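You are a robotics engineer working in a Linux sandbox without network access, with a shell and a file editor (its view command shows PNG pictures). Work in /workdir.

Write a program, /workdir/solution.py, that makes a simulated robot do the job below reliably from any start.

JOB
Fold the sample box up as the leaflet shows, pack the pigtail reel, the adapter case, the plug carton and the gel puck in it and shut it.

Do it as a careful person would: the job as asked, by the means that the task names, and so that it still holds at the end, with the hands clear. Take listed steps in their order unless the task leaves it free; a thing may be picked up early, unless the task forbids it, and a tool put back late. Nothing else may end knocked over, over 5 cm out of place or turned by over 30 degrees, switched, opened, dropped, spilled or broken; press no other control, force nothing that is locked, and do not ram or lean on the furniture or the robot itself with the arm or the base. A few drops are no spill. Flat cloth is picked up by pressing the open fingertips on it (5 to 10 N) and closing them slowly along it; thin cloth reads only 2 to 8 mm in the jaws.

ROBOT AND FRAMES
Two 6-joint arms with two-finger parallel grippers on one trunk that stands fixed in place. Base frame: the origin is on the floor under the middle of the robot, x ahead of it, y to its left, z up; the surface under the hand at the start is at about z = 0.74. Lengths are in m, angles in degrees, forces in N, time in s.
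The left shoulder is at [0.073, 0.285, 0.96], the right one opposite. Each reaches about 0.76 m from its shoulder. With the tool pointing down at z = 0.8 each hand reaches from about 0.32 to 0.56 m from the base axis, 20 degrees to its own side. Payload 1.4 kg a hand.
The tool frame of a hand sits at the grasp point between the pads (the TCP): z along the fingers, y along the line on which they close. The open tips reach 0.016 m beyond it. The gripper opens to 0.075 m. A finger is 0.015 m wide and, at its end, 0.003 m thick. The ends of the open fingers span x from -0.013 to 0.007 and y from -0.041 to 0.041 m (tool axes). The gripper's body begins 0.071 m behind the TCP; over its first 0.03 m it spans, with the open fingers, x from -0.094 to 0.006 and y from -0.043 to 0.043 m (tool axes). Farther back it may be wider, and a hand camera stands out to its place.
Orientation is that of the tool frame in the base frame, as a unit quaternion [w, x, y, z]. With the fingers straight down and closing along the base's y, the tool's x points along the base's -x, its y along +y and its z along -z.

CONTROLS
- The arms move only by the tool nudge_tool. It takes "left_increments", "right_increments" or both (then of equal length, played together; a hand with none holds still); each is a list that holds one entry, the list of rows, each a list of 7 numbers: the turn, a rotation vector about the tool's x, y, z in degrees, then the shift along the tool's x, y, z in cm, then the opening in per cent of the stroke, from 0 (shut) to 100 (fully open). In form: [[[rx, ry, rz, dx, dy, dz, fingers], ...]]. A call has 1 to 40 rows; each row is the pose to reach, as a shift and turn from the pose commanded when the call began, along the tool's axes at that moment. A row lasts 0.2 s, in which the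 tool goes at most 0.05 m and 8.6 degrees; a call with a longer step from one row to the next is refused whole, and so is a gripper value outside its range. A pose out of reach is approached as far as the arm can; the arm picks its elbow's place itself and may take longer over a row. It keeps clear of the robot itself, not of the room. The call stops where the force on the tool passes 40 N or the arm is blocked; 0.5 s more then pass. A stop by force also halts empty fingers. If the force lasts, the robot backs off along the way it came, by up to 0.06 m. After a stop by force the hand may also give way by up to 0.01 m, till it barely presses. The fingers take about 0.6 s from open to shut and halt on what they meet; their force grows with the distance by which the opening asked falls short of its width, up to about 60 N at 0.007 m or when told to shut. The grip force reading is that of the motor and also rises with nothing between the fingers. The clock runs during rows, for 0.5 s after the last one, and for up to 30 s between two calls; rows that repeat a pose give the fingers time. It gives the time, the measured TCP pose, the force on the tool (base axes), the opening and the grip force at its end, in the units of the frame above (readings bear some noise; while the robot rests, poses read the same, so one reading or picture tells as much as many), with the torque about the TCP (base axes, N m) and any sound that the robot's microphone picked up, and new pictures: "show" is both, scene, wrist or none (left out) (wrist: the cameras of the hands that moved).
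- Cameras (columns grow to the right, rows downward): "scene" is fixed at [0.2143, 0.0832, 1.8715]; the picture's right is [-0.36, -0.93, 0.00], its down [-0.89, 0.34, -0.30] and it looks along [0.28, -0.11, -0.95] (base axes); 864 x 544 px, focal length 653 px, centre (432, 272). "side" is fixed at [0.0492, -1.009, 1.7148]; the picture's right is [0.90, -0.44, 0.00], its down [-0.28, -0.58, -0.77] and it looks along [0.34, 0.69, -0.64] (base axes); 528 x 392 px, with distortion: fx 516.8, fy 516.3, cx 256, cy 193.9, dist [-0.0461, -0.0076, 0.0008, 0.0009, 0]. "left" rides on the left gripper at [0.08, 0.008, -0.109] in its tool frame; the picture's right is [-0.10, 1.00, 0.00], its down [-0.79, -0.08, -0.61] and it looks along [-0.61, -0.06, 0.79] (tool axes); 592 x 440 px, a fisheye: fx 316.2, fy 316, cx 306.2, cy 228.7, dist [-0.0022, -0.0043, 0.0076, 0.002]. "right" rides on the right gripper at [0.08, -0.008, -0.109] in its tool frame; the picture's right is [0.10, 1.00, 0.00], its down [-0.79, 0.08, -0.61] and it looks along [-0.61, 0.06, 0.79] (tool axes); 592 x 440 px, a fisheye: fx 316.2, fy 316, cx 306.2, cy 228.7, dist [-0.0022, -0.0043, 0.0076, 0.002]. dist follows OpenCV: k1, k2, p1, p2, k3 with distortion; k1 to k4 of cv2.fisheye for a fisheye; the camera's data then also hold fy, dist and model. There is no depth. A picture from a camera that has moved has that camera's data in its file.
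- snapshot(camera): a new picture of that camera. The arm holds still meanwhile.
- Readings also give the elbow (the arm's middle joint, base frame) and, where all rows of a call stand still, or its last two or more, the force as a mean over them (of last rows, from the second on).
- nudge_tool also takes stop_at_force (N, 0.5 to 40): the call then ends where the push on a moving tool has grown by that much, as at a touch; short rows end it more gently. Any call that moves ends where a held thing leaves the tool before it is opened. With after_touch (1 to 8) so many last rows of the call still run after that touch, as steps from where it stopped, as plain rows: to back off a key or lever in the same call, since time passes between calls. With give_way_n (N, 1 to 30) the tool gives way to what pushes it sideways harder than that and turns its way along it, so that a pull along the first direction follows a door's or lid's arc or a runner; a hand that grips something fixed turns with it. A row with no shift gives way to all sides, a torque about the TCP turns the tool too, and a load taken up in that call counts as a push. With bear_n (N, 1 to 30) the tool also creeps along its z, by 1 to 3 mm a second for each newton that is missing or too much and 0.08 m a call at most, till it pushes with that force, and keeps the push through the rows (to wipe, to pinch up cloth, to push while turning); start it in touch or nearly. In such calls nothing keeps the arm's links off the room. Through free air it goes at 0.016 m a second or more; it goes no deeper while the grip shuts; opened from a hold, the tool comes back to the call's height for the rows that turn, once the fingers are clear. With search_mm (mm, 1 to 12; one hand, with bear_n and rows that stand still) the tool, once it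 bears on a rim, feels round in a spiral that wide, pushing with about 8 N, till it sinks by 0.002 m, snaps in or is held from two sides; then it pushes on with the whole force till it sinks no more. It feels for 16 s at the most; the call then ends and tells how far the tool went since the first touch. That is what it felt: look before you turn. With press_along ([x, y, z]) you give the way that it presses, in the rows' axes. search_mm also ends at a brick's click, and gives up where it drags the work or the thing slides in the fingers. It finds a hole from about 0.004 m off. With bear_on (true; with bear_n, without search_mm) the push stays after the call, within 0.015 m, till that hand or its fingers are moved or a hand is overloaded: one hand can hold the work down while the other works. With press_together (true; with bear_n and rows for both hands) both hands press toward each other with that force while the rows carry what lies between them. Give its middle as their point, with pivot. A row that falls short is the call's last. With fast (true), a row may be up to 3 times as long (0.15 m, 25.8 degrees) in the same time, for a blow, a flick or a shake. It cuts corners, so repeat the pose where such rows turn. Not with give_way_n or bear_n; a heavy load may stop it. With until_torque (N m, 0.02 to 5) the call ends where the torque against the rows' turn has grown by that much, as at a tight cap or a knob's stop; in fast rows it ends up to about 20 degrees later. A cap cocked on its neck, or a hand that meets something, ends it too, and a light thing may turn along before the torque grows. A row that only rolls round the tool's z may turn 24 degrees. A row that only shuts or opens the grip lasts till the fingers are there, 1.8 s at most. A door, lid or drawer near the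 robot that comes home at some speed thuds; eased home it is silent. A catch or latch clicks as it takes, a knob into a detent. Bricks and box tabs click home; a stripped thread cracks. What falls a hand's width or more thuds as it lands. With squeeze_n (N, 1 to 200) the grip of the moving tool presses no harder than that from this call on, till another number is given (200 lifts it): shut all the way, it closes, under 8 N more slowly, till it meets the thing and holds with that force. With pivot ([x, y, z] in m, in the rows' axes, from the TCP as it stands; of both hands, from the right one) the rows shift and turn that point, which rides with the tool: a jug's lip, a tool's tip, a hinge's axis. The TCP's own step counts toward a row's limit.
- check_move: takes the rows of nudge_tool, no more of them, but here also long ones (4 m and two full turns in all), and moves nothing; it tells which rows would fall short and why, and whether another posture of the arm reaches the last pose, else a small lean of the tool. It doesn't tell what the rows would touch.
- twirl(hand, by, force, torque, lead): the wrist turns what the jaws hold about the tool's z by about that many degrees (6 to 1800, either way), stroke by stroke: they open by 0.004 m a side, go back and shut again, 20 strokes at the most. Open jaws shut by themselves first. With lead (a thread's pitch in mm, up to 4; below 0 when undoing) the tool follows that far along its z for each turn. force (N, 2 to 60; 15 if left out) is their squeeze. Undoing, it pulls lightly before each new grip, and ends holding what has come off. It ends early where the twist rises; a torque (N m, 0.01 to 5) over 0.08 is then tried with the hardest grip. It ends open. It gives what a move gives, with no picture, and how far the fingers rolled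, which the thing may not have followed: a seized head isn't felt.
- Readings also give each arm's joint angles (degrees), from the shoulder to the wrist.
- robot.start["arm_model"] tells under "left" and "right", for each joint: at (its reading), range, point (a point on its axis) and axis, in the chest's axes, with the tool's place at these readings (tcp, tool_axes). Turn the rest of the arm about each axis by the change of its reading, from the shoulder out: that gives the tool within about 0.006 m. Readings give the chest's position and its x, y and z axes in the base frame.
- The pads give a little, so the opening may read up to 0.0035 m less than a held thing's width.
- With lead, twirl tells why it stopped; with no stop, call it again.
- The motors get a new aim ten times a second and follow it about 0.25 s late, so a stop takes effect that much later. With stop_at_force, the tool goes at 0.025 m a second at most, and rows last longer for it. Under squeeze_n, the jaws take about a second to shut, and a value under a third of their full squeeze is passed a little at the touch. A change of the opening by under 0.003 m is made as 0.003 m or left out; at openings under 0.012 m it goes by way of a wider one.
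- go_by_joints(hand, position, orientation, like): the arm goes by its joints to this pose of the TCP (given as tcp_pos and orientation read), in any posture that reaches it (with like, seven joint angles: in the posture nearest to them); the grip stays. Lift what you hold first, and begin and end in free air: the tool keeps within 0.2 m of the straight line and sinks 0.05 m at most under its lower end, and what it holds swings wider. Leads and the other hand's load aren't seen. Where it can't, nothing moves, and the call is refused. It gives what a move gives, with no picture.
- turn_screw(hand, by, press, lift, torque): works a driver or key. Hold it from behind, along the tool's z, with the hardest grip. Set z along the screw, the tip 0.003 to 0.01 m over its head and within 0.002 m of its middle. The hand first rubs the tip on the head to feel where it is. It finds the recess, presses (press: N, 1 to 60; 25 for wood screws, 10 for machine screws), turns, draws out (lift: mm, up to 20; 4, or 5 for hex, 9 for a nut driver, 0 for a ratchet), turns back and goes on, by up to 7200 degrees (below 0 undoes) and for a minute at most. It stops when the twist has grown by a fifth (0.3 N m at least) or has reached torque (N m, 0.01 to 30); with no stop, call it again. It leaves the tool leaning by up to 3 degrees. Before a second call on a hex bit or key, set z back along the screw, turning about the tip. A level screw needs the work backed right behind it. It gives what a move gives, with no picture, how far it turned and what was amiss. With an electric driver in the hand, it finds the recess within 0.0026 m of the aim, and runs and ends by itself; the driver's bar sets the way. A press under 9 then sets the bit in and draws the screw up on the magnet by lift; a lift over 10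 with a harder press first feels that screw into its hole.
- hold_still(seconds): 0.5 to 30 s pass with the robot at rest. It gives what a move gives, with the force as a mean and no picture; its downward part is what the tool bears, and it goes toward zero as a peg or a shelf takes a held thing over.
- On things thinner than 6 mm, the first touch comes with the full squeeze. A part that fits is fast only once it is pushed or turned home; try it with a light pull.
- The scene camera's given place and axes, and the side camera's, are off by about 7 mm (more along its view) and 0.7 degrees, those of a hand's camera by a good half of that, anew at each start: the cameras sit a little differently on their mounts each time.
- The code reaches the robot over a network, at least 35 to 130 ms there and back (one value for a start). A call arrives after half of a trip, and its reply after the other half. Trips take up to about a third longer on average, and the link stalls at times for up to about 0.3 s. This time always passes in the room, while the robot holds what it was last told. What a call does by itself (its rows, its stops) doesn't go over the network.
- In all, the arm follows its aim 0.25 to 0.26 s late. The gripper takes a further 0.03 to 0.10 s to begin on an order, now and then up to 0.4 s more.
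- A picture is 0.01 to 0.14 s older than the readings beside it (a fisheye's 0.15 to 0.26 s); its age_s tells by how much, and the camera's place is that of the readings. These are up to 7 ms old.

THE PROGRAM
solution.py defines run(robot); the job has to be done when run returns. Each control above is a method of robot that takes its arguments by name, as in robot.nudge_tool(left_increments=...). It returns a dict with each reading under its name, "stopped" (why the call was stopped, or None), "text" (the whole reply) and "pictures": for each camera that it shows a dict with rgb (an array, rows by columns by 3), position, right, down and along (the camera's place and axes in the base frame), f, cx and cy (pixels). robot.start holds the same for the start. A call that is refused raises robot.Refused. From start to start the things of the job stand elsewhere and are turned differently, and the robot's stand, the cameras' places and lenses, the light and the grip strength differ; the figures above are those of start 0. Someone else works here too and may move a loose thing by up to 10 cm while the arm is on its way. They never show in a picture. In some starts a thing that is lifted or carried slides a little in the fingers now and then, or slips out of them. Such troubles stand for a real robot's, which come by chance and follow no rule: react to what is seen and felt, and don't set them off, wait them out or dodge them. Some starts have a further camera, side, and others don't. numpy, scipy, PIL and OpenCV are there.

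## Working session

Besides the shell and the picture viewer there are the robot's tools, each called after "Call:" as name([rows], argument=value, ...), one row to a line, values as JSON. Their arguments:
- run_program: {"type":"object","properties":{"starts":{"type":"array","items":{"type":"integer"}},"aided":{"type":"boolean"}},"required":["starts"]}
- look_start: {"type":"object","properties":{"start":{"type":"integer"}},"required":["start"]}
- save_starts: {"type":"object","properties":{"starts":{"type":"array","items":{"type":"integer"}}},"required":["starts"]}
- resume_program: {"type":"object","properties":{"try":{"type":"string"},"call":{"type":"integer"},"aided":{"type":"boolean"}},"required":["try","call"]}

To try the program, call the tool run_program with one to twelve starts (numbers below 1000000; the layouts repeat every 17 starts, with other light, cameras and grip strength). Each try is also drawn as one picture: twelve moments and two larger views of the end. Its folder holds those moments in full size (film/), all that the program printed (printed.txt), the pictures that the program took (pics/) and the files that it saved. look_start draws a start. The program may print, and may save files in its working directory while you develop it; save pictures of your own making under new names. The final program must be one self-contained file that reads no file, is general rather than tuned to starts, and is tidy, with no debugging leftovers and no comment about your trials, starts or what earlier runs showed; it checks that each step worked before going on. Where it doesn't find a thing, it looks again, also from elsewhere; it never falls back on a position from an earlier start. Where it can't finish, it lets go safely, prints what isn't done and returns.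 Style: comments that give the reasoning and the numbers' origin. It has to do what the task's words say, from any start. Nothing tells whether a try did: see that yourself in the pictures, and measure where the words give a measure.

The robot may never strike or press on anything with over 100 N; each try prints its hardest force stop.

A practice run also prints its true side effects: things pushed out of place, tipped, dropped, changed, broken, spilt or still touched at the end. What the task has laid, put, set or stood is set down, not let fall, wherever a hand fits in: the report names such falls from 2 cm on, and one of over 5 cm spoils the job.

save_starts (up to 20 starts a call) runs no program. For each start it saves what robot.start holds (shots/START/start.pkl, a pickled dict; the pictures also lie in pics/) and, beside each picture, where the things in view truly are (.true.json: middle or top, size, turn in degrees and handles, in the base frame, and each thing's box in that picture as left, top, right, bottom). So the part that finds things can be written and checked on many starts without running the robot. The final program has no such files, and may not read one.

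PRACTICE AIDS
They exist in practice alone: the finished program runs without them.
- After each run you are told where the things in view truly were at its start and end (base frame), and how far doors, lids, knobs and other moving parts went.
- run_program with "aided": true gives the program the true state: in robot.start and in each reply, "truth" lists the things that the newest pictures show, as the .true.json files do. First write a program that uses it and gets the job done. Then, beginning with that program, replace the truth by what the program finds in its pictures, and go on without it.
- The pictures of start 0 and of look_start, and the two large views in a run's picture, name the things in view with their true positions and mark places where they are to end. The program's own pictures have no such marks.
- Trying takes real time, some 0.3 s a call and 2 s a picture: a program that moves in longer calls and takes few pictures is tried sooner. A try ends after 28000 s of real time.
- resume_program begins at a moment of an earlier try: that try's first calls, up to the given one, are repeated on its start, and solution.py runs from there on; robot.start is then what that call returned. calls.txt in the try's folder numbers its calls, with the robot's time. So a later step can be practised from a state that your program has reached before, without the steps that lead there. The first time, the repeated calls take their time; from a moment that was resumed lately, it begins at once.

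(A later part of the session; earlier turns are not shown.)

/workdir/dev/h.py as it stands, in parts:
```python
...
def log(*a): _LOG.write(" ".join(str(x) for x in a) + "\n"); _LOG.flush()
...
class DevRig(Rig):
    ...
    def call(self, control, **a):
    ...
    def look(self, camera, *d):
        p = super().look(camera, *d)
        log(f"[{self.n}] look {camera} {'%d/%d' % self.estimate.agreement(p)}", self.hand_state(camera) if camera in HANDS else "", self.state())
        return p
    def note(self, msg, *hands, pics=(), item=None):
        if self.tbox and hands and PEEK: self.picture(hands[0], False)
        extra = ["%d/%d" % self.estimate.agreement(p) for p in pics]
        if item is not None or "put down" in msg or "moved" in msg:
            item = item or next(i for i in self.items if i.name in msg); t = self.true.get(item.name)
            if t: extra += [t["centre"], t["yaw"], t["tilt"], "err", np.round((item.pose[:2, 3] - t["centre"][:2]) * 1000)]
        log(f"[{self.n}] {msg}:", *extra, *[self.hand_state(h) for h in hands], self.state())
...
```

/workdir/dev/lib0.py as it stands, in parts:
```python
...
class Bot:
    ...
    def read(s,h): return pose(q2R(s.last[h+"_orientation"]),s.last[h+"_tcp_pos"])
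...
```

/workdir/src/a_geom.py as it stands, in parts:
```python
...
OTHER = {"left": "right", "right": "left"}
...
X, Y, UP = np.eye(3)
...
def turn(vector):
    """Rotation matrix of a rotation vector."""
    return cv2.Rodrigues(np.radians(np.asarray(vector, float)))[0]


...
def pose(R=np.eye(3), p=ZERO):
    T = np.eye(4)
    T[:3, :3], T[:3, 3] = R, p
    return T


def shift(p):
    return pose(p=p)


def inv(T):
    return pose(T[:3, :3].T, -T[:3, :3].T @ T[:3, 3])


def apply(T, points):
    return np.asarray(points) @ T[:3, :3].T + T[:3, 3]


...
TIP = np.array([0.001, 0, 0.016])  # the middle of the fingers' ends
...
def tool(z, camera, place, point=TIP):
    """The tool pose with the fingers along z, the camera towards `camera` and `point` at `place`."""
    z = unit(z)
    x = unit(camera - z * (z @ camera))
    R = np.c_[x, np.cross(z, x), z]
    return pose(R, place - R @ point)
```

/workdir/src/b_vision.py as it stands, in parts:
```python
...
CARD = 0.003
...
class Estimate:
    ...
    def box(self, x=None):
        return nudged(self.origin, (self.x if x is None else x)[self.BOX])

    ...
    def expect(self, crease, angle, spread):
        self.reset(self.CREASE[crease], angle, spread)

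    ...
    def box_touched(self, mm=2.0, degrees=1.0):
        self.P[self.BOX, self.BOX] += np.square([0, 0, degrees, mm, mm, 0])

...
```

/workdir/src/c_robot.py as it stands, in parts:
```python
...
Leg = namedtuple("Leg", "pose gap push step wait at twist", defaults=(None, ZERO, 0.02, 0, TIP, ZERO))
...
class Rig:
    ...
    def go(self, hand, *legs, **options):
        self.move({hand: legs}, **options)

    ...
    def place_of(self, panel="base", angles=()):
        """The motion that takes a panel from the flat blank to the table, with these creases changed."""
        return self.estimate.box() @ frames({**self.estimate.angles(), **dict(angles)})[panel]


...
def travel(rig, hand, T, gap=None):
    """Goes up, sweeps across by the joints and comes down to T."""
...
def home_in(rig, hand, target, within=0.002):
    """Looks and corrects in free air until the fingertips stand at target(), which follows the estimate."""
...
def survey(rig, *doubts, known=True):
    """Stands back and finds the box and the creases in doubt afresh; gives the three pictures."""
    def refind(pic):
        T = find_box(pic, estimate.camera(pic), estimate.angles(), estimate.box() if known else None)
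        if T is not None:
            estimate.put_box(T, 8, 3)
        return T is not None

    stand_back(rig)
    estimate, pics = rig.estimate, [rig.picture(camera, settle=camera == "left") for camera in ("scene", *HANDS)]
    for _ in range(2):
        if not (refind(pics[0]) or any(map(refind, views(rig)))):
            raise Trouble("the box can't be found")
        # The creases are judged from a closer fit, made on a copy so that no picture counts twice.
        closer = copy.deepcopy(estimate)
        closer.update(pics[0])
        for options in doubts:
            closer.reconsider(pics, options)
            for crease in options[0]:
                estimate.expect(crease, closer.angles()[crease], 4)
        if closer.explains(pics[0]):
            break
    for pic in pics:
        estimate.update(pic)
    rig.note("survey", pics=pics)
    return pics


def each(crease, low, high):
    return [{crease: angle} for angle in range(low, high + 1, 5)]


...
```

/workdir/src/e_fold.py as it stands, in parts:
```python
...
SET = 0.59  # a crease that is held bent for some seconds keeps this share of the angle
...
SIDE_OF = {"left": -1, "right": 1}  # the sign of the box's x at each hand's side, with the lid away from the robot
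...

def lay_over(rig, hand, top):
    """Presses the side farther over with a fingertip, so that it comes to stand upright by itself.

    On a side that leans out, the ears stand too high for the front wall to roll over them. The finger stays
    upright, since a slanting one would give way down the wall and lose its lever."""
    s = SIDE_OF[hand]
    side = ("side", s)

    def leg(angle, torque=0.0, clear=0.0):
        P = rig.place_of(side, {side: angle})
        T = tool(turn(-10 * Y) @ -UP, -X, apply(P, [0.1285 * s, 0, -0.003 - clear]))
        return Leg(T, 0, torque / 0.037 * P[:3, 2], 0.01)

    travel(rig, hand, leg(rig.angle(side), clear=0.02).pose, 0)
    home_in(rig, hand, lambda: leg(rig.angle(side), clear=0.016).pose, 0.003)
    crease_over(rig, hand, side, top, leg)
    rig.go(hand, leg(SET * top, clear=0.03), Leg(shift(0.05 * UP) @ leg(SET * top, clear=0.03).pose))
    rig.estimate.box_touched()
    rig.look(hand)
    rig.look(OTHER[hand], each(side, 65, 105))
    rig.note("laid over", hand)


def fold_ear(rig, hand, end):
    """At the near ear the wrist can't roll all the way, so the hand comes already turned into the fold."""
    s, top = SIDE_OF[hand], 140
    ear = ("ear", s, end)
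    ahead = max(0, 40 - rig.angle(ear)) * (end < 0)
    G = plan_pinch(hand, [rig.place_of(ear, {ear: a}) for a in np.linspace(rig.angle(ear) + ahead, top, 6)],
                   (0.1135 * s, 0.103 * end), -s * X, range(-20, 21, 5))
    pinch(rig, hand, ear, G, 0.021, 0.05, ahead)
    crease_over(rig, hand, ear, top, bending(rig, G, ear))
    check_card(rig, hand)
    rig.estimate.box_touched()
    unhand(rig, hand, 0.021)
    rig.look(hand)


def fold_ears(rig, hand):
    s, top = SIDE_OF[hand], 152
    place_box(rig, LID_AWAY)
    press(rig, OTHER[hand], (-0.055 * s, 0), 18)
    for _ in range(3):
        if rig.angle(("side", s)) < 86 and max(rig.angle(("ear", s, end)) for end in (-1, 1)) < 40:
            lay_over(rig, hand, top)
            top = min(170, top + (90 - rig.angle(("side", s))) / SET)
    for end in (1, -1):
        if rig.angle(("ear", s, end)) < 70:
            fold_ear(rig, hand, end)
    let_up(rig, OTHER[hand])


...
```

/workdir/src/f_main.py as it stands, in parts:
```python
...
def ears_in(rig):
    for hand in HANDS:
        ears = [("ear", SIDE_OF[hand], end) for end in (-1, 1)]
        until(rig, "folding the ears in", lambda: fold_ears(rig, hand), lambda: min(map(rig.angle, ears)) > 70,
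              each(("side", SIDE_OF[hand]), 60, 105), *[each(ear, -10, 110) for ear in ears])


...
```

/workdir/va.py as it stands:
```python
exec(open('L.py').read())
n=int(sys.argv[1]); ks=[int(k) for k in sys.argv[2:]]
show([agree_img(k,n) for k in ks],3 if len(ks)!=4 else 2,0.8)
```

```bash
cd /workdir && python3 - <<'EOF'
p='src/e_fold.py'; s=open(p).read()
a=s.index("def lay_over"); b=s.index("def fold_ear(")
s=s[:a]+'''def lay_over(rig, hand, top):
    """Presses the side farther over with a fingertip, so that it comes to stand upright by itself.

    On a side that leans out, the ears stand too high for the front wall to roll over them. Each push starts
    from where the finger has got to; one that ran ahead of the soft arm would slide down and lose its lever."""
    def leg(angle, force=0.0, clear=0.0):
        P = rig.place_of(side, {side: angle})
        T = tool(turn(-10 * Y) @ -UP, -X, apply(P, [0.1265 * s, 0, -0.003 - clear]))
        return Leg(T, 0, force * P[:3, 2], 0.01)

    def reached():
        """The fingertip's middle trails the card's by 4 mm, which is 6 degrees."""
        x, _, z = apply(inv(rig.estimate.box()) @ rig.arms[hand].pose(), TIP)
        return np.degrees(np.arctan2(z - CARD / 2, s * x - 0.0915)) + 6

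    s = SIDE_OF[hand]
    side, force = ("side", s), 2
    travel(rig, hand, leg(rig.angle(side), clear=0.02).pose, 0)
    home_in(rig, hand, lambda: leg(rig.angle(side), clear=0.016).pose, 0.003)
    angle = rig.angle(side)
    while angle < top - 3 and force < 12:
        rig.go(hand, leg(min(top, angle + 10), force))
        before, angle = angle, reached()
        force += angle < before + 5
        rig.note(f"over {angle:.0f} {force}", hand)
    rig.call("hold_still", seconds=4)
    rest = max(rig.angle(side), SET * angle)
    away = leg(rest, clear=0.03)
    rig.go(hand, *[leg(rest + (angle - rest) * t, force * t) for t in np.linspace(0.8, 0, 5)], away,
           Leg(shift(0.05 * UP) @ away.pose))
    rig.estimate.expect(side, rest, 5)
    rig.estimate.box_touched()
    rig.look(OTHER[hand], each(side, 65, 105))
    rig.note("laid over", hand)


'''+s[b:]
open(p,'w').write(s)
EOF
./mk; ./lg | grep -E "^\[20[0-9]" | cut -c1-200;  python3 va.py 57 208
```

```text
[202] held: l tip[-86  -1  21] miss[-25  -1  -2][-1  5  0] g0.0/46 F[-8 -3  4] box 0.369 -0.034 1 y-91 t0 e[-4 -4 -1]-1 S-=106/75
[206] look left 156/0 l tip[-122    0   88] miss[0 1 2][0 0 0] g0.0/46 F[ 0  0 -2] box 0.369 -0.035 0 y-91 t0 e[-5 -1  0]-1 S-=75/82
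[208] look right 126/5 r tip[56 -1  0] miss[ 4 -3 -5][ 0 -1  0] g0.0/42 F[ 3  0 20] box 0.369 -0.035 0 y-91 t0 e[-5 -2  0]-1 S-=75/93
[209] laid over: l tip[-122    1   88] miss[0 1 2][0 0 0] g0.0/46 F[ 0  0 -2] box 0.369 -0.035 0 y-91 t0 e[-5 -2  0]-1 
```

View /workdir/pics/m.png

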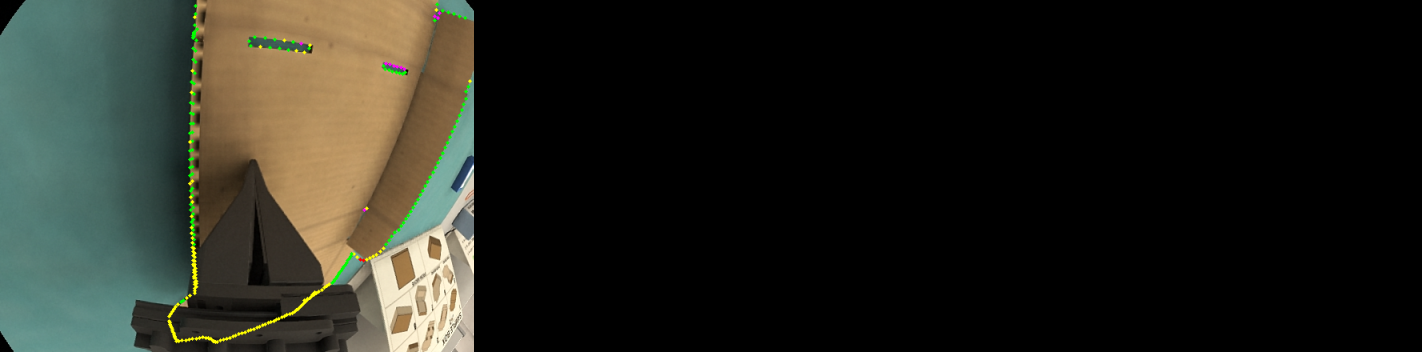

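```bash
cd /workdir && python3 - <<'EOF'
p='src/e_fold.py'; s=open(p).read()
s=s.replace('''    away = leg(rest, clear=0.03)
    rig.go(hand, *[leg(rest + (angle - rest) * t, force * t) for t in np.linspace(0.8, 0, 5)], away,
           Leg(shift(0.05 * UP) @ away.pose))
    rig.estimate.expect(side, rest, 5)
    rig.estimate.box_touched()
    rig.look(OTHER[hand], each(side, 65, 105))
''','''    # The angle shows best from a little inside the side's own plane.
    rig.go(hand, *[leg(rest + (angle - rest) * t, force * t) for t in np.linspace(0.8, 0, 5)], leg(rest, clear=0.02),
           *[Leg(shift(0.04 * UP) @ leg(90, clear=clear).pose) for clear in (0.02, -0.025)])
    rig.estimate.expect(side, rest, 5)
    rig.estimate.box_touched()
    rig.look(hand, each(side, 65, 105))
''')
open(p,'w').write(s)
EOF
./mk
```

```text
(no output)
```

Call:
resume_program(try="056_start8", call=186, aided=true)

```text
start 8: the program ran to its end; ended at 504 s after 226 calls; force stops 0; side effects: none; picture: runs/058_start8/film.png
truly, at the start (base frame, m): sample box middle [0.405, -0.031, 0.741], turned -89.0 degrees; pigtail reel middle [0.48, 0.312, 0.75], turned 4.0 degrees; sample box inside top [0.406, -0.031, 0.743], turned -89.0 degrees; adapter case middle [0.579, -0.227, 0.75], turned -121.0 degrees; plug carton middle [0.269, 0.209, 0.749], turned -17.0 degrees; gel puck middle [0.45, -0.275, 0.749], turned 174.0 degrees; sample box left front ear middle [0.302, 0.082, 0.741], turned to -0.0 degrees (shut 90.0, open 0.0); sample box left side middle [0.403, 0.083, 0.741], turned to 0.0 degrees (shut 90.0, open 0.0); sample box front wall middle [0.305, -0.032, 0.741], turned to -0.0 degrees (shut 90.0, open 0.0); sample box wall top middle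 [0.279, -0.032, 0.741], turned to -0.0 degrees (shut 90.0, open 0.0); sample box inner wall middle [0.254, -0.032, 0.741], turned to 0.0 degrees (shut 90.0, open 0.0); sample box left back ear middle [0.502, 0.084, 0.741], turned to 0.0 degrees (shut 90.0, open 0.0); sample box back wall middle [0.504, -0.03, 0.741], turned to -0.0 degrees (shut 90.0, open 0.0); sample box right front ear middle [0.304, -0.146, 0.741], turned to -0.0 degrees (shut 90.0, open 0.0); sample box left lid wing middle [0.6, 0.076, 0.741], turned to 0.0 degrees (shut 90.0, open 0.0); sample box right side middle [0.406, -0.145, 0.741], turned to 0.0 degrees (shut 90.0, open 0.0)
truly, at the end (base frame, m): sample box middle [0.38, -0.038, 0.742], turned -90.0 degrees; pigtail reel middle [0.357, 0.427, 0.75], turned 10.0 degrees; sample box inside top [0.381, -0.038, 0.743], turned -90.0 degrees; adapter case middle [0.442, -0.424, 0.75], turned -180.0 degrees; plug carton middle [0.464, 0.425, 0.749], turned 0.0 degrees; gel puck middle [0.365, -0.428, 0.749], turned 83.0 degrees; sample box right side middle [0.379, -0.136, 0.763], turned to 73.3 degrees (shut 90.0, open 0.0); sample box right front ear middle [0.278, -0.136, 0.763], turned to -0.3 degrees (shut 90.0, open 0.0); sample box right back ear middle [0.478, -0.134, 0.764], turned to 7.4 degrees (shut 90.0, open 0.0); sample box left front ear middle [0.282, 0.071, 0.761], turned to -28.9 degrees (shut 90.0, open 0.0); sample box left side middle [0.38, 0.057, 0.764], turned to 80.4 degrees (shut 90.0, open 0.0); sample box front wall middle [0.28, -0.038, 0.742], turned to 0.4 degrees (shut 90.0, open 0.0); sample box wall top middle [0.255, -0.038, 0.742], turned to -0.0 degrees (shut 90.0, open 0.0); sample box right lid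 wing middle [0.575, -0.143, 0.742], turned to 0.0 degrees (shut 90.0, open 0.0); sample box inner wall middle [0.229, -0.038, 0.742], turned to 0.0 degrees (shut 90.0, open 0.0); sample box left back ear middle [0.457, 0.032, 0.768], turned to 80.8 degrees (shut 90.0, open 0.0)
truly, parts that move: sample box left front ear turns from 90 (shut) to 0 (open) degrees: -0 at the start, -69.3 to -0 on the way, -28.9 at the end; sample box left side turns from 90 (shut) to 0 (open) degrees: 0 at the start, 0 to 157.9 on the way, 80.4 at the end; sample box front wall turns from 90 (shut) to 0 (open) degrees: -0 at the start, -0 to 1.1 on the way, 0.4 at the end; sample box wall top turns from 90 (shut) to 0 (open) degrees: -0 at the start, -0 to -0 on the way, -0 at the end; sample box inner wall turns from 90 (shut) to 0 (open) degrees: 0 at the start, 0 to 0 on the way, 0 at the end; sample box left back ear turns from 90 (shut) to 0 (open) degrees: 0 at the start, -69.7 to 140 on the way, 80.8 at the end; sample box back wall turns from 90 (shut) to 0 (open) degrees: -0 at the start, -4.9 to -0 on the way, -0 at the end; sample box right front ear turns from 90 (shut) to 0 (open) degrees: -0 at the start, -0.4 to -0 on the way, -0.3 at the end
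While folding the ears in: the left hand hasn't got the card.
While folding the ears in: the left hand hasn't got the card.
While folding the ears in: the left hand hasn't got the card.
While folding the ears in: the left hand hasn't got the card.
```

```bash
cd /workdir && ./lgs 1 . 300 | sed -E 's/box [0-9. -]+ y-?[0-9]+ t[0-9]+ //' | cut -c1-170 | head -110
```

```text
##### /workdir/runs/058_start8
[201] over 89 2: l tip[-96   3  37] miss[3 3 0][ 1 -1  0] g0.0/46 F[-2 -1  0] e[-4 -4  0]-1 S-=89/76
[203] over 101 2: l tip[-89   3  38] miss[2 3 1][ 1 -1  0] g0.0/46 F[-3 -2  0] e[-4 -4  0]-1 S-=98/76
[205] over 103 3: l tip[-87   3  37] miss[-4  2  1][1 0 0] g0.0/46 F[-4 -2  1] e[-4 -4  0]-1 
[207] over 104 4: l tip[-87   2  38] miss[-5  2  2][1 1 0] g0.0/46 F[-5 -1  2] e[-4 -4 -1]-1 
[209] over 104 5: l tip[-86   2  38] miss[-5  2  2][0 1 0] g0.0/46 F[-6  0  3] e[-4 -4 -1]-1 
[211] over 107 6: l tip[-85   2  37] miss[-4  2  1][0 1 0] g0.0/46 F[-7 -1  3] e[-4 -4 -1]-1 S-=101/76
[213] over 109 7: l tip[-84   2  37] miss[-4  2  2][0 1 0] g0.0/45 F[-7 -1  3] e[-4 -4 -1]-1 
[215] over 112 8: l tip[-81   2  37] miss[-3  2  2][0 1 0] g0.0/46 F[-7 -1  4] e[-4 -4 -1]-1 back=-2/0 S-=106/76
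[217] over 117 9: l tip[-79   2  36] miss[-2  2  2][0 1 0] g0.0/45 F[-8 -1  4] e[-4 -4 -1]-1 S-=110/76
[219] over 123 9: l tip[-75   2  35] miss[0 2 2][0 1 0] g0.0/45 F[-8 -2  7] e[-4 -4 -2]-1 back=-5/0 S-=117/76
[221] over 141 9: l tip[-65   2  28] miss[ 5  2 -2][ 0 -1  0] g0.0/46 F[-5  0  4] e[-4 -2  0]-1 back=0/0 S-=135/76 E-+=-1/14
[223] over 146 9: l tip[-63   2  25] miss[0 2 3][0 0 0] g0.0/46 F[-6 -2  9] e[-4 -2  0]-1 S-=139/76 E--=-8/0 E-+=-9/14
[225] over 148 10: l tip[-63   2  24] miss[0 2 2][0 0 0] g0.0/46 F[-5 -2  9] e[-4 -2  0]-1 S-=142/76 E--=-16/0 E-+=-18/14
[227] over 150 11: l tip[-62   2  23] miss[1 2 1][0 0 0] g0.0/46 F[-6 -2  9] e[-4 -2  0]-1 S-=144/76 E--=-20/0 E-+=-23/14
[232] laid over: l tip[-75  -2  76] miss[-2 -2  0][0 0 0] g0.0/46 F[-2 -2  0] e[-4 -2  0]-1 
[243] over 102 2: l tip[-88   3  37] miss[4 3 0][ 1 -1  0] g0.0/47 F[-3 -1 -1] e[-4 -3  0]-1 S-=100/85
[245] over 113 2: l tip[-81   3  37] miss[2 3 1][ 0 -1  0] g0.0/46 F[-3 -1  0] e[-4 -3  0]-1 S-=110/85
[247] over 121 2: l tip[-76   2  35] miss[0 2 1][0 0 0] g0.0/46 F[-3 -2  2] e[-4 -3  0]-1 S-=118/85
[249] over 125 3: l tip[-75   1  32] miss[-3  1  1][0 0 0] g0.0/46 F[-2 -1  1] e[-4 -3  0]-1 S-=122/85
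[251] over 131 3: l tip[-71   1  30] miss[-1  1  0][0 0 0] g0.0/46 F[-3  0  2] e[-4 -3  0]-1 S-=128/85
[253] over 140 3: l tip[-67   1  26] miss[ 0  1 -1][0 0 0] g0.0/46 F[-3 -2  3] e[-4 -3  0]-1 S-=137/85
[255] over 143 4: l tip[-66   1  25] miss[-3  1  3][0 0 0] g0.0/46 F[-5 -2  5] e[-4 -3  0]-1 E-+=-10/14
[257] over 145 5: l tip[-65   1  24] miss[-3  1  3][0 0 0] g0.0/46 F[-3 -2  6] e[-4 -2  0]-1 S-=141/85 E--=-15/0 E-+=-15/14
[259] over 147 6: l tip[-64   1  23] miss[-2  1  3][0 1 0] g0.0/46 F[-4 -2  7] e[-4 -2  0]-1 S-=143/85 E--=-19/0 E-+=-20/14
[261] over 149 7: l tip[-63   1  22] miss[-3  1  3][0 1 0] g0.0/46 F[-5 -2  9] e[-4 -2  0]-1 E--=-24/0 E-+=-25/14
[263] over 150 8: l tip[-63   1  22] miss[-3  1  4][0 1 0] g0.0/46 F[-4 -2  9] e[-4 -2  0]-1 E-+=-27/14
[265] over 151 9: l tip[-63   0  21] miss[-2  0  4][0 1 0] g0.0/46 F[-5 -2 11] e[-4 -2  0]-1 S-=146/85 E--=-28/0 E-+=-29/14
[267] over 152 10: l tip[-62   0  21] miss[-2  0  3][0 1 0] g0.0/46 F[-4 -2 11] e[-4 -2  0]-1 E--=-29/0 E-+=-33/14
[269] over 153 11: l tip[-62   0  20] miss[-2  0  3][0 1 0] g0.0/46 F[-4 -1 11] e[-4 -2  0]-1 E--=-33/0 E-+=-36/14
[271] over 155 12: l tip[-61   0  20] miss[-1  0  2][0 1 0] g0.0/46 F[-4 -2 12] e[-4 -2  0]-1 S-=150/85 E--=-38/0 E-+=-41/14
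[276] laid over: l tip[-72   0  75] miss[ 0  0 -2][0 0 0] g0.0/46 F[-1 -2  0] e[-4 -3  0]-1 
[288] pinched: l tip[-83 105  26] miss[0 3 3][1 0 0] g2.1/57 F[ 1 -1  4] e[-4 -4  0]-1 E-+=14/14
[291] held: l tip[-70  50  27] miss[ 1 -1  4][0 0 0] g2.1/57 F[1 0 3] e[-5 -4  0]-1 E-+=140/14
[304] pinched: l tip[-69 -95  23] miss[2 1 0][0 0 0] g0.0/42 F[-1  0  0] e[-5 -4  0]-1 
>>>>> While folding the ears in: the left hand hasn't got the card.
[318] survey: 301/15 168/8 140/0 e[-5 -4 -1]-1 S+=72/75 E-+=81/81
[331] pinched: l tip[-73 -94  24] miss[-2  2  2][0 0 0] g0.0/46 F[-1 -1  1] e[-5 -4  0]-1 S-=91/92
>>>>> While folding the ears in: the left hand hasn't got the card.
[345] survey: 300/13 168/7 137/2 e[-5 -4  0]-1 S-=91/90
[354] pinched: r tip[96  1 22] miss[-1  1  1][0 0 0] g2.1/60 F[2 0 3] e[-5 -5 -1]-1 S+=74/75
[371] pinched: l tip[-70 -96  26] miss[2 1 3][0 0 0] g0.0/46 F[-1  0  1] e[-5 -4  0]-2 
>>>>> While folding the ears in: the left hand hasn't got the card.
[385] survey: 308/20 178/17 144/0 e[-5 -4 -1]-1 E--=-36/-8
[398] pinched: l tip[-70 -95  24] miss[0 0 1][0 0 1] g0.0/46 F[-2 -1  0] e[-6 -4  0]-0 S-=80/92 E--=-29/-5
>>>>> While folding the ears in: the left hand hasn't got the card.
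[412] survey: 274/18 171/16 151/0 e[-6 -5 -1]-1 S+=73/74 S-=80/80
Traceback (most recent call last):
  File "solution.py", line 2119, in stages
    for n, f in fs: f(rig); rig.mark(n)
                    ~^^^^^
  File "solution.py", line 1969, in ears_in
    until(rig, "folding the ears in", lambda: fold_ears(rig, hand), lambda: min(map(rig.angle, ears)) > 70,
    ~~~~~^^^^^^^^^^^^^^^^^^^^^^^^^^^^^^^^^^^^^^^^^^^^^^^^^^^^^^^^^^^^^^^^^^^^^^^^^^^^^^^^^^^^^^^^^^^^^^^^^^
  File "solution.py", line 979, in until
    raise Trouble(f"{what} hasn't worked")
<run_path>.Trouble: folding the ears in hasn't worked
```

```bash
cd /workdir && cat > lgf <<'EOF'
#!/bin/bash
# lgf FROM TO [N-th last run]: log lines between calls, short
d=$(ls -d /workdir/runs/*|tail -${3:-1}|head -1)
awk -v a=$1 -v b=$2 '{ if (match($0,/^\[[0-9]+\]/)) n=substr($0,2,RLENGTH-2)+0; if (n>=a && n<=b) print }' $d/log.txt | sed -E 's/box [0-9. -]+ y-?[0-9]+ t0 //' | cut -c1-${4:-180}
EOF
chmod +x lgf; ./lgf 228 240; ./lgf 272 335; python3 va.py 58 296 299 302 305
```

```text
[231] look left 103/0 l tip[-75  -2  76] miss[-2 -2  0][0 0 0] g0.0/46 F[-2 -2  0] e[-4 -2  0]-1 S-=86/85 E--=-11/0 E-+=-5/14
[232] laid over: l tip[-75  -2  76] miss[-2 -2  0][0 0 0] g0.0/46 F[-2 -2  0] e[-4 -2  0]-1 
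[235] look left 123/2 l tip[-117    1   38] miss[0 2 3][0 0 1] g0.0/46 F[ 0 -1  0] e[-4 -2  0]-1 
[238] look left 116/3 l tip[-118    0   34] miss[-1 -1 -1][0 0 0] g0.0/46 F[-1 -2  1] e[-4 -2  0]-1 
[275] look left 68/24 l tip[-72   0  75] miss[ 0  0 -2][0 0 0] g0.0/46 F[-1 -2  0] e[-4 -3  0]-1 S-=93/92 E--=-36/0 E-+=-29/14
[276] laid over: l tip[-72   0  75] miss[ 0  0 -2][0 0 0] g0.0/46 F[-1 -2  0] e[-4 -3  0]-1 
[279] look left 96/18 l tip[-78  98  62] miss[2 1 0][0 0 0] g49.8/0 F[1 1 1] e[-4 -3  0]-1 
[282] look left 87/16 l tip[-84  97  54] miss[-1 -2 -2][-1  0  0] g49.8/0 F[ 0 -1 -1] e[-4 -4  0]-1 
[285] look left 88/16 l tip[-84  98  55] miss[ 0 -2 -1][0 0 0] g49.8/0 F[-2 -3  0] e[-4 -4  0]-1 
[288] pinched: l tip[-83 105  26] miss[0 3 3][1 0 0] g2.1/57 F[ 1 -1  4] e[-4 -4  0]-1 E-+=14/14
[291] held: l tip[-70  50  27] miss[ 1 -1  4][0 0 0] g2.1/57 F[1 0 3] e[-5 -4  0]-1 E-+=140/14
[295] look left 210/23 l tip[-60  75  62] miss[0 0 2][0 0 0] g30.0/0 F[ 0  0 -2] e[-4 -3  0]-1 E-+=81/83
[298] look left 75/20 l tip[-97 -93  60] miss[-1  1 -3][0 0 0] g50.2/0 F[0 1 1] e[-4 -4  0]-1 
[301] look left 74/20 l tip[-91 -97  57] miss[2 2 1][0 0 0] g50.2/0 F[1 1 1] e[-5 -4  0]-1 
[304] pinched: l tip[-69 -95  23] miss[2 1 0][0 0 0] g0.0/42 F[-1  0  0] e[-5 -4  0]-1 
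>>>>> While folding the ears in: the left hand hasn't got the card.
[318] survey: 301/15 168/8 140/0 e[-5 -4 -1]-1 S+=72/75 E-+=81/81
[321] look right 131/15 r tip[55  0 32] miss[-1 -2  1][0 0 0] g0.0/41 F[1 0 1] e[-5 -4 -1]-1 
[325] look left 73/19 l tip[-94 -94  61] miss[2 1 0][0 0 0] g49.6/0 F[0 1 1] e[-5 -4  0]-1 
[328] look left 74/20 l tip[-94 -96  57] miss[0 2 1][0 0 0] g49.6/0 F[-1  1 -1] e[-5 -4  0]-1 
[331] pinched: l tip[-73 -94  24] miss[-2  2  2][0 0 0] g0.0/46 F[-1 -1  1] e[-5 -4  0]-1 S-=91/92
>>>>> While folding the ears in: the left hand hasn't got the card.Traceback (most recent call last):
  File "/workdir/va.py", line 3, in <module>
    show([agree_img(k,n) for k in ks],3 if len(ks)!=4 else 2,0.8)
          ~~~~~~~~~^^^^^
  File "<string>", line 25, in agree_img
  File "<string>", line 8, in shot
FileNotFoundError: [Errno 2] No such file or directory: '/workdir/runs/058_start8/p296.pkl'
```

```bash
cd /workdir && python3 - <<'EOF'
p='src/e_fold.py'; s=open(p).read()
s=s.replace('def lay_over(rig, hand, top):','def lay_over(rig, hand):')
s=s.replace('''    On a side that leans out, the ears stand too high for the front wall to roll over them. Each push starts
    from where the finger has got to; one that ran ahead of the soft arm would slide down and lose its lever."""''',
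'''    On a side that leans out, the ears stand too high for the front wall to roll over them. Each push starts
    from where the finger has got to; one that ran ahead of the soft arm would slide down and lose its lever.
    From 135 degrees on the ears meet the flat walls and are bent back, so it goes only a little farther."""''')
s=s.replace('''        """The fingertip's middle trails the card's by 4 mm, which is 6 degrees."""''','''        """The fingertip trails the card's middle by 2 mm, which is 3 degrees."""''')
s=s.replace("s * x - 0.0915)) + 6","s * x - 0.0915)) + 3")
s=s.replace('''    side, force = ("side", s), 2
''','''    side, force, top = ("side", s), 3, 145
''')
s=s.replace('''    while angle < top - 3 and force < 12:
        rig.go(hand, leg(min(top, angle + 10), force))''','''    while angle < top and force < 12:
        rig.go(hand, leg(min(top + 6, angle + 12), force))''')
s=s.replace('''    rig.look(hand, each(side, 65, 105))
''','''    rig.look(hand, each(side, 65, 105), *[each(("ear", s, end), -40, 20) for end in (-1, 1)])
''')
s=s.replace('''    s, top = SIDE_OF[hand], 152
''','''    s = SIDE_OF[hand]
''')
s=s.replace('''    for _ in range(3):
        if rig.angle(("side", s)) < 86 and max(rig.angle(("ear", s, end)) for end in (-1, 1)) < 40:
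            lay_over(rig, hand, top)
            top = min(170, top + (90 - rig.angle(("side", s))) / SET)
''','''    for _ in range(2):
        if rig.angle(("side", s)) < 81 and max(rig.angle(("ear", s, end)) for end in (-1, 1)) < 55:
            lay_over(rig, hand)
''')
open(p,'w').write(s)
p='src/f_main.py'; s=open(p).read()
s=s.replace("each(ear, -10, 110)","each(ear, -40, 110)")
open(p,'w').write(s)
EOF
./mk
```

```text
(no output)
```

Call:
resume_program(try="056_start8", call=186, aided=true)

```text
start 8: the program ran to its end; ended at 1103 s after 633 calls; force stops 0; side effects: none; picture: runs/059_start8/film.png
truly, at the start (base frame, m): sample box middle [0.405, -0.031, 0.741], turned -89.0 degrees; pigtail reel middle [0.48, 0.312, 0.75], turned 4.0 degrees; sample box inside top [0.406, -0.031, 0.743], turned -89.0 degrees; adapter case middle [0.579, -0.227, 0.75], turned -121.0 degrees; plug carton middle [0.269, 0.209, 0.749], turned -17.0 degrees; gel puck middle [0.45, -0.275, 0.749], turned 174.0 degrees; sample box left front ear middle [0.302, 0.082, 0.741], turned to -0.0 degrees (shut 90.0, open 0.0); sample box left side middle [0.403, 0.083, 0.741], turned to 0.0 degrees (shut 90.0, open 0.0); sample box front wall middle [0.305, -0.032, 0.741], turned to -0.0 degrees (shut 90.0, open 0.0); sample box wall top middle [0.279, -0.032, 0.741], turned to -0.0 degrees (shut 90.0, open 0.0); sample box inner wall middle [0.254, -0.032, 0.741], turned to 0.0 degrees (shut 90.0, open 0.0); sample box left back ear middle [0.502, 0.084, 0.741], turned to 0.0 degrees (shut 90.0, open 0.0); sample box back wall middle [0.504, -0.03, 0.741], turned to -0.0 degrees (shut 90.0, open 0.0); sample box right front ear middle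 [0.304, -0.146, 0.741], turned to -0.0 degrees (shut 90.0, open 0.0); sample box left lid wing middle [0.6, 0.076, 0.741], turned to 0.0 degrees (shut 90.0, open 0.0); sample box right side middle [0.406, -0.145, 0.741], turned to 0.0 degrees (shut 90.0, open 0.0)
truly, at the end (base frame, m): sample box middle [0.438, 0.058, 0.741], turned -176.0 degrees; pigtail reel middle [0.396, 0.082, 0.753], turned -77.0 degrees; sample box inside top [0.438, 0.056, 0.743], turned -176.0 degrees; adapter case middle [0.466, 0.081, 0.753], turned -174.0 degrees; plug carton middle [0.412, 0.024, 0.752], turned -175.0 degrees; gel puck middle [0.477, 0.027, 0.752], turned 26.0 degrees; sample box wall top middle [0.432, 0.131, 0.787], turned to 81.2 degrees (shut 90.0, open 0.0); sample box front wall middle [0.432, 0.134, 0.764], turned to 89.4 degrees (shut 90.0, open 0.0); sample box inner wall middle [0.432, 0.127, 0.765], turned to 97.8 degrees (shut 90.0, open 0.0); sample box lid flap middle [0.433, 0.123, 0.762], turned to 84.3 degrees (shut 90.0, open 0.0); sample box left front ear middle [0.495, 0.136, 0.764], turned to 89.6 degrees (shut 90.0, open 0.0); sample box right side middle [0.346, 0.051, 0.764], turned to 89.7 degrees (shut 90.0, open 0.0); sample box right lid wing middle [0.351, 0.046, 0.766], turned to 87.6 degrees (shut 90.0, open 0.0); sample box lid middle [0.438, 0.051, 0.783], turned to 95.3 degrees (shut 90.0, open 0.0); sample box right back ear middle [0.378, -0.021, 0.764], turned to 89.4 degrees (shut 90.0, open 0.0); sample box back wall middle [0.444, -0.02, 0.764], turned to 87.3 degrees (shut 90.0, open 0.0)
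truly, parts that move: sample box left front ear turns from 90 (shut) to 0 (open) degrees: -0 at the start, -24.8 to 140 on the way, 89.6 at the end; sample box left side turns from 90 (shut) to 0 (open) degrees: 0 at the start, 0 to 145 on the way, 89.7 at the end; sample box front wall turns from 90 (shut) to 0 (open) degrees: -0 at the start, -0 to 91.8 on the way, 89.4 at the end; sample box wall top turns from 90 (shut) to 0 (open) degrees: -0 at the start, -0.6 to 98.2 on the way, 81.2 at the end; sample box inner wall turns from 90 (shut) to 0 (open) degrees: 0 at the start, 0 to 109.9 on the way, 97.8 at the end; sample box left back ear turns from 90 (shut) to 0 (open) degrees: 0 at the start, -26.8 to 139.7 on the way, 89.6 at the end; sample box back wall turns from 90 (shut) to 0 (open) degrees: -0 at the start, -4.3 to 90.6 on the way, 87.3 at the end; sample box right front ear turns from 90 (shut) to 0 (open) degrees: -0 at the start, -20.1 to 140 on the way, 89.6 at the end
```

```bash
cd /workdir && ./lgf 0 9999 1 160 | grep -v -E " look | over [0-9]" | head -100
```

```text
[226] laid over: l tip[-74   0  76] miss[-1  0 -1][0 0 0] g0.0/46 F[-1 -1  0] e[-4 -4  0]-1 
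[239] pinched: l tip[-86 101  26] miss[ 1 -2  2][ 0 -1  0] g2.1/59 F[-2 -1  2] e[-4 -3  0]-1 E-+=13/13
[242] held: l tip[-75  52  28] miss[0 1 2][0 0 0] g2.1/59 F[2 1 1] e[-4 -3  0]-1 E-+=140/13
[255] pinched: l tip[-75 -96  25] miss[-1  0  0][1 0 0] g2.1/60 F[-2 -3  1] e[-5 -5  0]-1 E--=40/-10
[258] held: l tip[-76 -51  25] miss[-2  0  0][0 0 0] g2.1/60 F[-1  1  3] e[-4 -5  0]-1 E--=140/40
[269] survey: 287/2 183/1 159/0 e[-5 -4 -1]-1 E--=81/81 E-+=81/82
[309] laid over: r tip[72 -1 76] miss[-1 -1  0][0 0 0] g0.0/46 F[ 1 -1 -1] e[-4 -4  0]-1 
[335] laid over: r tip[72  1 77] miss[-1  1  0][0 0 0] g0.0/46 F[1 0 0] e[-4 -3  0]-1 
[344] pinched: r tip[ 95 103  24] miss[0 0 1][0 0 0] g2.1/56 F[1 0 3] e[-3 -4  0]-1 E++=7/7
[347] held: r tip[81 49 32] miss[ 0 -2  4][0 0 0] g2.1/55 F[-1  0  2] e[-3 -4  0]-1 E++=140/7
[360] pinched: r tip[ 82 -95  28] miss[ 1  1 -1][0 0 0] g2.1/60 F[ 1 -3  3] e[-6 -3  0]-1 E+-=40/-7
[363] held: r tip[ 83 -50  28] miss[ 2  1 -1][0 0 0] g2.1/60 F[ 2 -1  3] e[-6 -3  0]-1 E+-=140/40
[374] survey: 309/1 206/1 179/1 e[-5 -4 -1]-1 E+-=81/81 E++=81/82
=== mark ears_in call 375 t=470
[384] pinched: l tip[-97  -4  19] miss[-3 -4 -2][-1  0  0] g2.1/60 F[ 0 -1  0] e[-6 -8 -1]-1 S-=82/82
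[401] pinched: r tip[100   0  20] miss[1 0 0][0 0 0] g2.1/60 F[1 1 2] e[-1 -5 -1]-3 
[406] pinched: l tip[  6 -95 112] miss[-2  0  0][0 1 0] g2.3/60 F[0 0 0] box 0.396 0.021 83 y-177 t15 e[ -2   7 -83]-2 
[412] held: l tip[  8 -74  34] miss[0 1 1][1 0 0] g2.3/60 F[ 0 -2  5] e[ 2 -3  0]-2 front=92/30 top=2/0 E+-=94/81 E--=99/81
[419] survey: 285/5 237/0 239/1 e[-3 -5 -1]-1 front=51/52 top=1/0 E+-=81/81 E--=81/81
=== mark front_up call 420 t=538
[429] pinched: l tip[   4 -106   35] miss[ 4 -1 -2][ 0 -1  0] g2.3/60 F[0 0 0] e[-5 -6 -1]-1 front=49/51 top=2/0
[432] held: l tip[   4 -111   34] miss[ 3 -3  0][ 0 -1  0] g2.5/25 F[0 0 6] e[-4 -7 -1]1 front=40/51 top=94/0 inner=3/0
[439] survey: 344/13 236/1 242/0 e[-3 -5 -1]-2 front=40/39 top=53/56 inner=1/0 E++=80/82
=== mark front_curled call 440 t=567
[453] roll 56: l tip[  2 -57  56] miss[ 2  0 -2][0 0 0] g74.8/1 F[-1 -5  1] e[-4 -6  0]-2 front=89/39 top=50/55 S+=72/70 E+-=102/81 E--=95/81
[455] roll 55: l tip[  3 -60  47] miss[ 3  1 -2][ 0 -1  0] g56.3/1 F[ 2 -3  1] e[-4 -5  0]-2 E+-=107/81 E--=99/81
[457] roll 45: l tip[  2 -58  46] miss[2 1 2][ 1 -1  0] g53.3/0 F[ 1 -4  3] e[-4 -5  0]-2 front=92/39 top=53/55 inner=10/0 S+=76/70
[459] roll 33: l tip[  2 -59  42] miss[ 2 -2  5][ 1 -1  0] g49.3/0 F[ 0 -6  6] e[-4 -5  0]-2 top=57/55 inner=20/0 S+=80/70 E+-=111/81 S-=83/80
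[461] roll 23: l tip[  2 -59  37] miss[ 2 -1  6][ 2 -1  0] g45.4/0 F[ 2 -4 11] e[-4 -5  0]-2 front=91/39 top=61/55 inner=32/0 S+=85/70
[463] roll 13: l tip[  3 -58  15] miss[ 3  0 -9][0 0 0] g39.1/2 F[ 2 -1  5] e[-4 -5  0]-2 top=98/55 S+=90/70 E+-=91/81 S-=90/80 E--=92/81
[464] !! stopped in row 3 (left hand): the held thing left the tool; the commanded pose is now the measured one ['stopped in row 3 (left hand): the held thing l
[466] roll 4: l tip[  4 -60  12] miss[ 4  2 -6][ 1 -1  0] g32.1/3 F[ 1 -3  5] e[-4 -5  0]-2 inner=46/0 E--=90/81
[467] !! stopped in row 3 (left hand): the held thing left the tool; the commanded pose is now the measured one ['stopped in row 3 (left hand): the held thing l
[469] roll -2: l tip[  3 -62  10] miss[ 3  3 -5][ 1 -1  0] g25.8/5 F[ 1 -6  0] e[-4 -5  0]-2 inner=57/0
[474] squeezed: l tip[  3 -72  11] miss[ 3  1 -5][1 0 0] g8.8/29 F[ 2 -2  1] e[-4 -6  0]-2 top=75/55 inner=105/0
[479] !! None ['heard: click, click']
[480] dragged 24: l tip[  3 -73   8] miss[ 3  0 -7][1 0 0] g9.0/14 F[ 1 -2 17] e[-4 -6  0]-2 top=80/55 inner=100/0
[489] survey: 365/4 296/0 324/1 e[-3 -4 -1]-1 front=89/90 top=80/82 inner=99/98 S+=89/89 E+-=90/90 S-=89/89 E--=90/89
=== mark front_rolled call 490 t=625
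[503] pinched: r tip[  1 -75  22] miss[ 2 -1 -1][0 0 0] g8.6/59 F[2 2 2] e[-3 -4 -1]-1 inner=100/98
[506] held: r tip[ -3  92 152] miss[-3  3 -1][0 0 0] g8.6/60 F[-1  1  6] box 0.398 -0.043 77 y-178 t84 e[-13  75 -77]-1 inner=100/98 back=84/0 E++=89/83 E-+=89/
[513] survey: 356/16 245/5 288/3 e[-4 -3  1]-1 back=36/36 E++=84/83 E-+=84/81
=== mark back_up call 514 t=660
[527] pinched: l tip[ -1 -70  22] miss[-1  4 -1][1 0 0] g8.6/60 F[0 0 4] e[-3  0 -1]-1 inner=100/98
[542] pinched: r tip[-115  203   90] miss[ 1  0 -1][0 0 0] g1.9/60 F[1 1 1] box 0.421 0.023 17 y132 t13 e[-3 -7 -1]-2 
[545] held: r tip[-60 193 104] miss[ 2 -2  2][0 0 0] g1.9/60 F[ 1 -1  1] box 0.422 0.023 17 y132 t12 e[-4 -7 -1]-2 lid=2/0 W-=150/0
[559] pinched: r tip[117 202  85] miss[ 1 -3 -2][ 0 -1  1] g1.9/60 F[1 1 2] box 0.461 -0.002 23 y153 t17 e[-5 -8  0]-2 lid=2/-0
[562] held: r tip[ 60 194  99] miss[-2 -3 -1][-1  1  0] g2.1/60 F[-1  0  0] box 0.460 -0.004 24 y152 t18 e[-4 -6 -1]-1 lid=-1/-0 W+=149/0
[580] pinched: r tip[  0 249 107] miss[ 0  1 -3][0 0 0] g2.1/60 F[-1  0  0] e[-2 -7 -2]-1 
[583] held: r tip[  3 243  84] miss[ 3  1 -1][ 1 -1  0] g2.1/60 F[1 1 1] e[ 0 -6 -2]-1 flap=100/-0
[596] survey: 382/3 224/0 206/1 e[-3 -5  0]-2 top=80/80 inner=99/99 back=27/27 flap=57/58 W+=86/86
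=== mark edges_in call 597 t=786
[614] pigtail reel put down: [0.366, 0.014, 0.753] -29.0 0 err [-2. -8.] l tip[ 39 -24  72] miss[-3  2  4][1 0 0] g63.8/0 F[-1  0  0] e[-4 -5  0]-2 
[643] plug carton put down: [0.419, -0.012, 0.752] -127.0 0 err [ -3. -11.] l tip[34 34 75] miss[2 0 7][1 0 0] g46.0/0 F[ 0  1 -2] e[-4 -5  0]-2 
[665] gel puck put down: [0.46, 0.038, 0.752] 74.0 0 err [ 1. -2.] r tip[-41  31  61] miss[ 2 -1 -9][ 0 -1  0] g52.1/0 F[0 0 0] e[-4 -5  0]-2 
[682] adapter case put down: [0.411, 0.066, 0.753] -128.0 0 err [1. 1.] r tip[-40 -24  63] miss[-3  3 -7][0 0 0] g55.9/0 F[ 1  0 -1] e[-4 -5  0]-2 
[687] survey: 391/2 235/0 207/0 e[-4 -5  0]-2 
[687] pigtail reel seen True packed True: [0.366, 0.014, 0.753] -29.0 0 err [ 3. -5.] e[-4 -5  0]-2 
[687] adapter case seen True packed True: [0.411, 0.066, 0.753] -128.0 0 err [-0. -5.] e[-4 -5  0]-2 
[687] plug carton seen True packed True: [0.419, -0.012, 0.752] -127.0 0 err [-3. -7.] e[-4 -5  0]-2 
[687] gel puck seen True packed True: [0.46, 0.038, 0.752] 74.0 0 err [-1. -6.] e[-4 -5  0]-2 
=== mark pack_items call 688 t=930
[701] pinched: l tip[ -1 -74  21] miss[-1  0 -3][0 0 0] g8.6/60 F[ 1 -1  3] box 0.413 0.028 3 y-127 t2 e[-4 -5 -3]-2 top=82/79
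[709] lid up: r tip[ 1 59 88] miss[-4 -2  9][-2  2  0] g39.9/0 F[1 4 4] box 0.429 0.049 2 y-175 t1 e[-2 -4 -2]-1 back=91/27 lid=27/-1 E++=90/83 E-+=90/81
[712] lid 40: r tip[-2 53 78] miss[-7 -4  8][-2  1  0] g50.0/0 F[1 3 4] e[-9 -8  0]-1 lid=37/-1
[714] lid 50: r tip[-2 50 74] miss[-7 -4 10][-2  1  0] g54.8/0 F[2 3 6] e[-9 -8  0]-1 lid=43/-1
[716] lid 58: r tip[-2 47 71] miss[-6 -5 12][-2  1  0] g57.5/0 F[2 3 8] e[-9 -8  0]-1 lid=49/-1
[718] lid 65: r tip[-3 45 69] miss[-6 -6 15][-2  1  0] g60.3/0 F[3 3 9] e[-9 -8  0]-1 lid=53/-1
[736] tuck 22 80: l tip[  0 -55  83] miss[ 0  0 -5][-1  0  0] g33.4/1 F[ 0 -2  2] r tip[-3 81 33] miss[-3 -2 -1][1 0 0] g0.0/0 F[4 2 1] e[-5 -5  0]-2 lid=72/53 
[738] tuck 22 100: l tip[  0 -46  79] miss[ 0  0 -5][0 0 0] g33.4/1 F[ 2 -4  2] r tip[-3 81 33] miss[-3 -2 -1][1 0 0] g0.0/0 F[2 5 2] e[-5 -5  0]-2 back=88/90 f
[742] tuck 21 110: l tip[  0 -44  76] miss[ 0 -1 -5][-1  0  0] g33.4/1 F[ 0 -3  2] r tip[-3 82 33] miss[-3 -1 -1][0 1 0] g0.0/0 F[0 2 0] e[-6 -6  0]-2 back=85/8
[744] tuck 15 108: l tip[ -1 -44  64] miss[-1  0 -4][0 0 0] g33.6/2 F[ 0 -4  3] r tip[-3 82 33] miss[-3 -1 -1][0 1 0] g0.0/0 F[1 3 0] e[-7 -5  0]-2 back=86/87 l
[746] tuck 9 104: l tip[  0 -43  54] miss[0 2 0][0 0 0] g38.6/0 F[ 1 -4  6] r tip[-3 82 33] miss[-3 -1 -1][0 1 0] g0.0/0 F[1 2 0] e[-6 -5  0]-2 lid=84/73
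[749] shut: l tip[ -3 -78  35] miss[-3  2 -8][0 0 0] g69.9/1 F[0 0 9] e[ -7 -15   0]0 back=89/87 lid=93/73 flap=87/96 E++=92/82 E-+=92/81
[758] survey: 367/0 228/0 207/0 e[-3 -7  0]-0 back=87/87 lid=95/90 flap=84/90 E++=90/82 E-+=90/81
[770] survey: 373/0 227/0 213/0 e[-3 -7  0]-0 
[786] survey: 377/0 222/0 201/0 e[-3 -7  0]-0 
[798] survey: 378/0 228/0 209/0 e[-3 -6  0]-0 
[807] survey: 379/0 230/0 189/0 e[-3 -6  0]-0 
[819] survey: 401/1 220/0 208/0 e[-3 -6  0]-0 front=89/89
Traceback (most recent call last):
  File "solution.py", line 2119, in stages
    for n, f in fs: f(rig); rig.mark(n)
                    ~^^^^^
  File "solution.py", line 2033, in lid_shut
    until(rig, "shutting the lid", lambda: shut_lid(rig), lambda: rise(rig) < 2.5, ajar + tucked, tries=6)
    ~~~~~^^^^^^^^^^^^^^^^^^^^^^^^^^^^^^^^^^^^^^^^^^^^^^^^^^^^^^^^^^^^^^^^^^^^^^^^^^^^^^^^^^^^^^^^^^^^^^^^^
  File "solution.py", line 979, in until
    raise Trouble(f"{what} hasn't worked")
<run_path>.Trouble: shutting the lid hasn't worked
```

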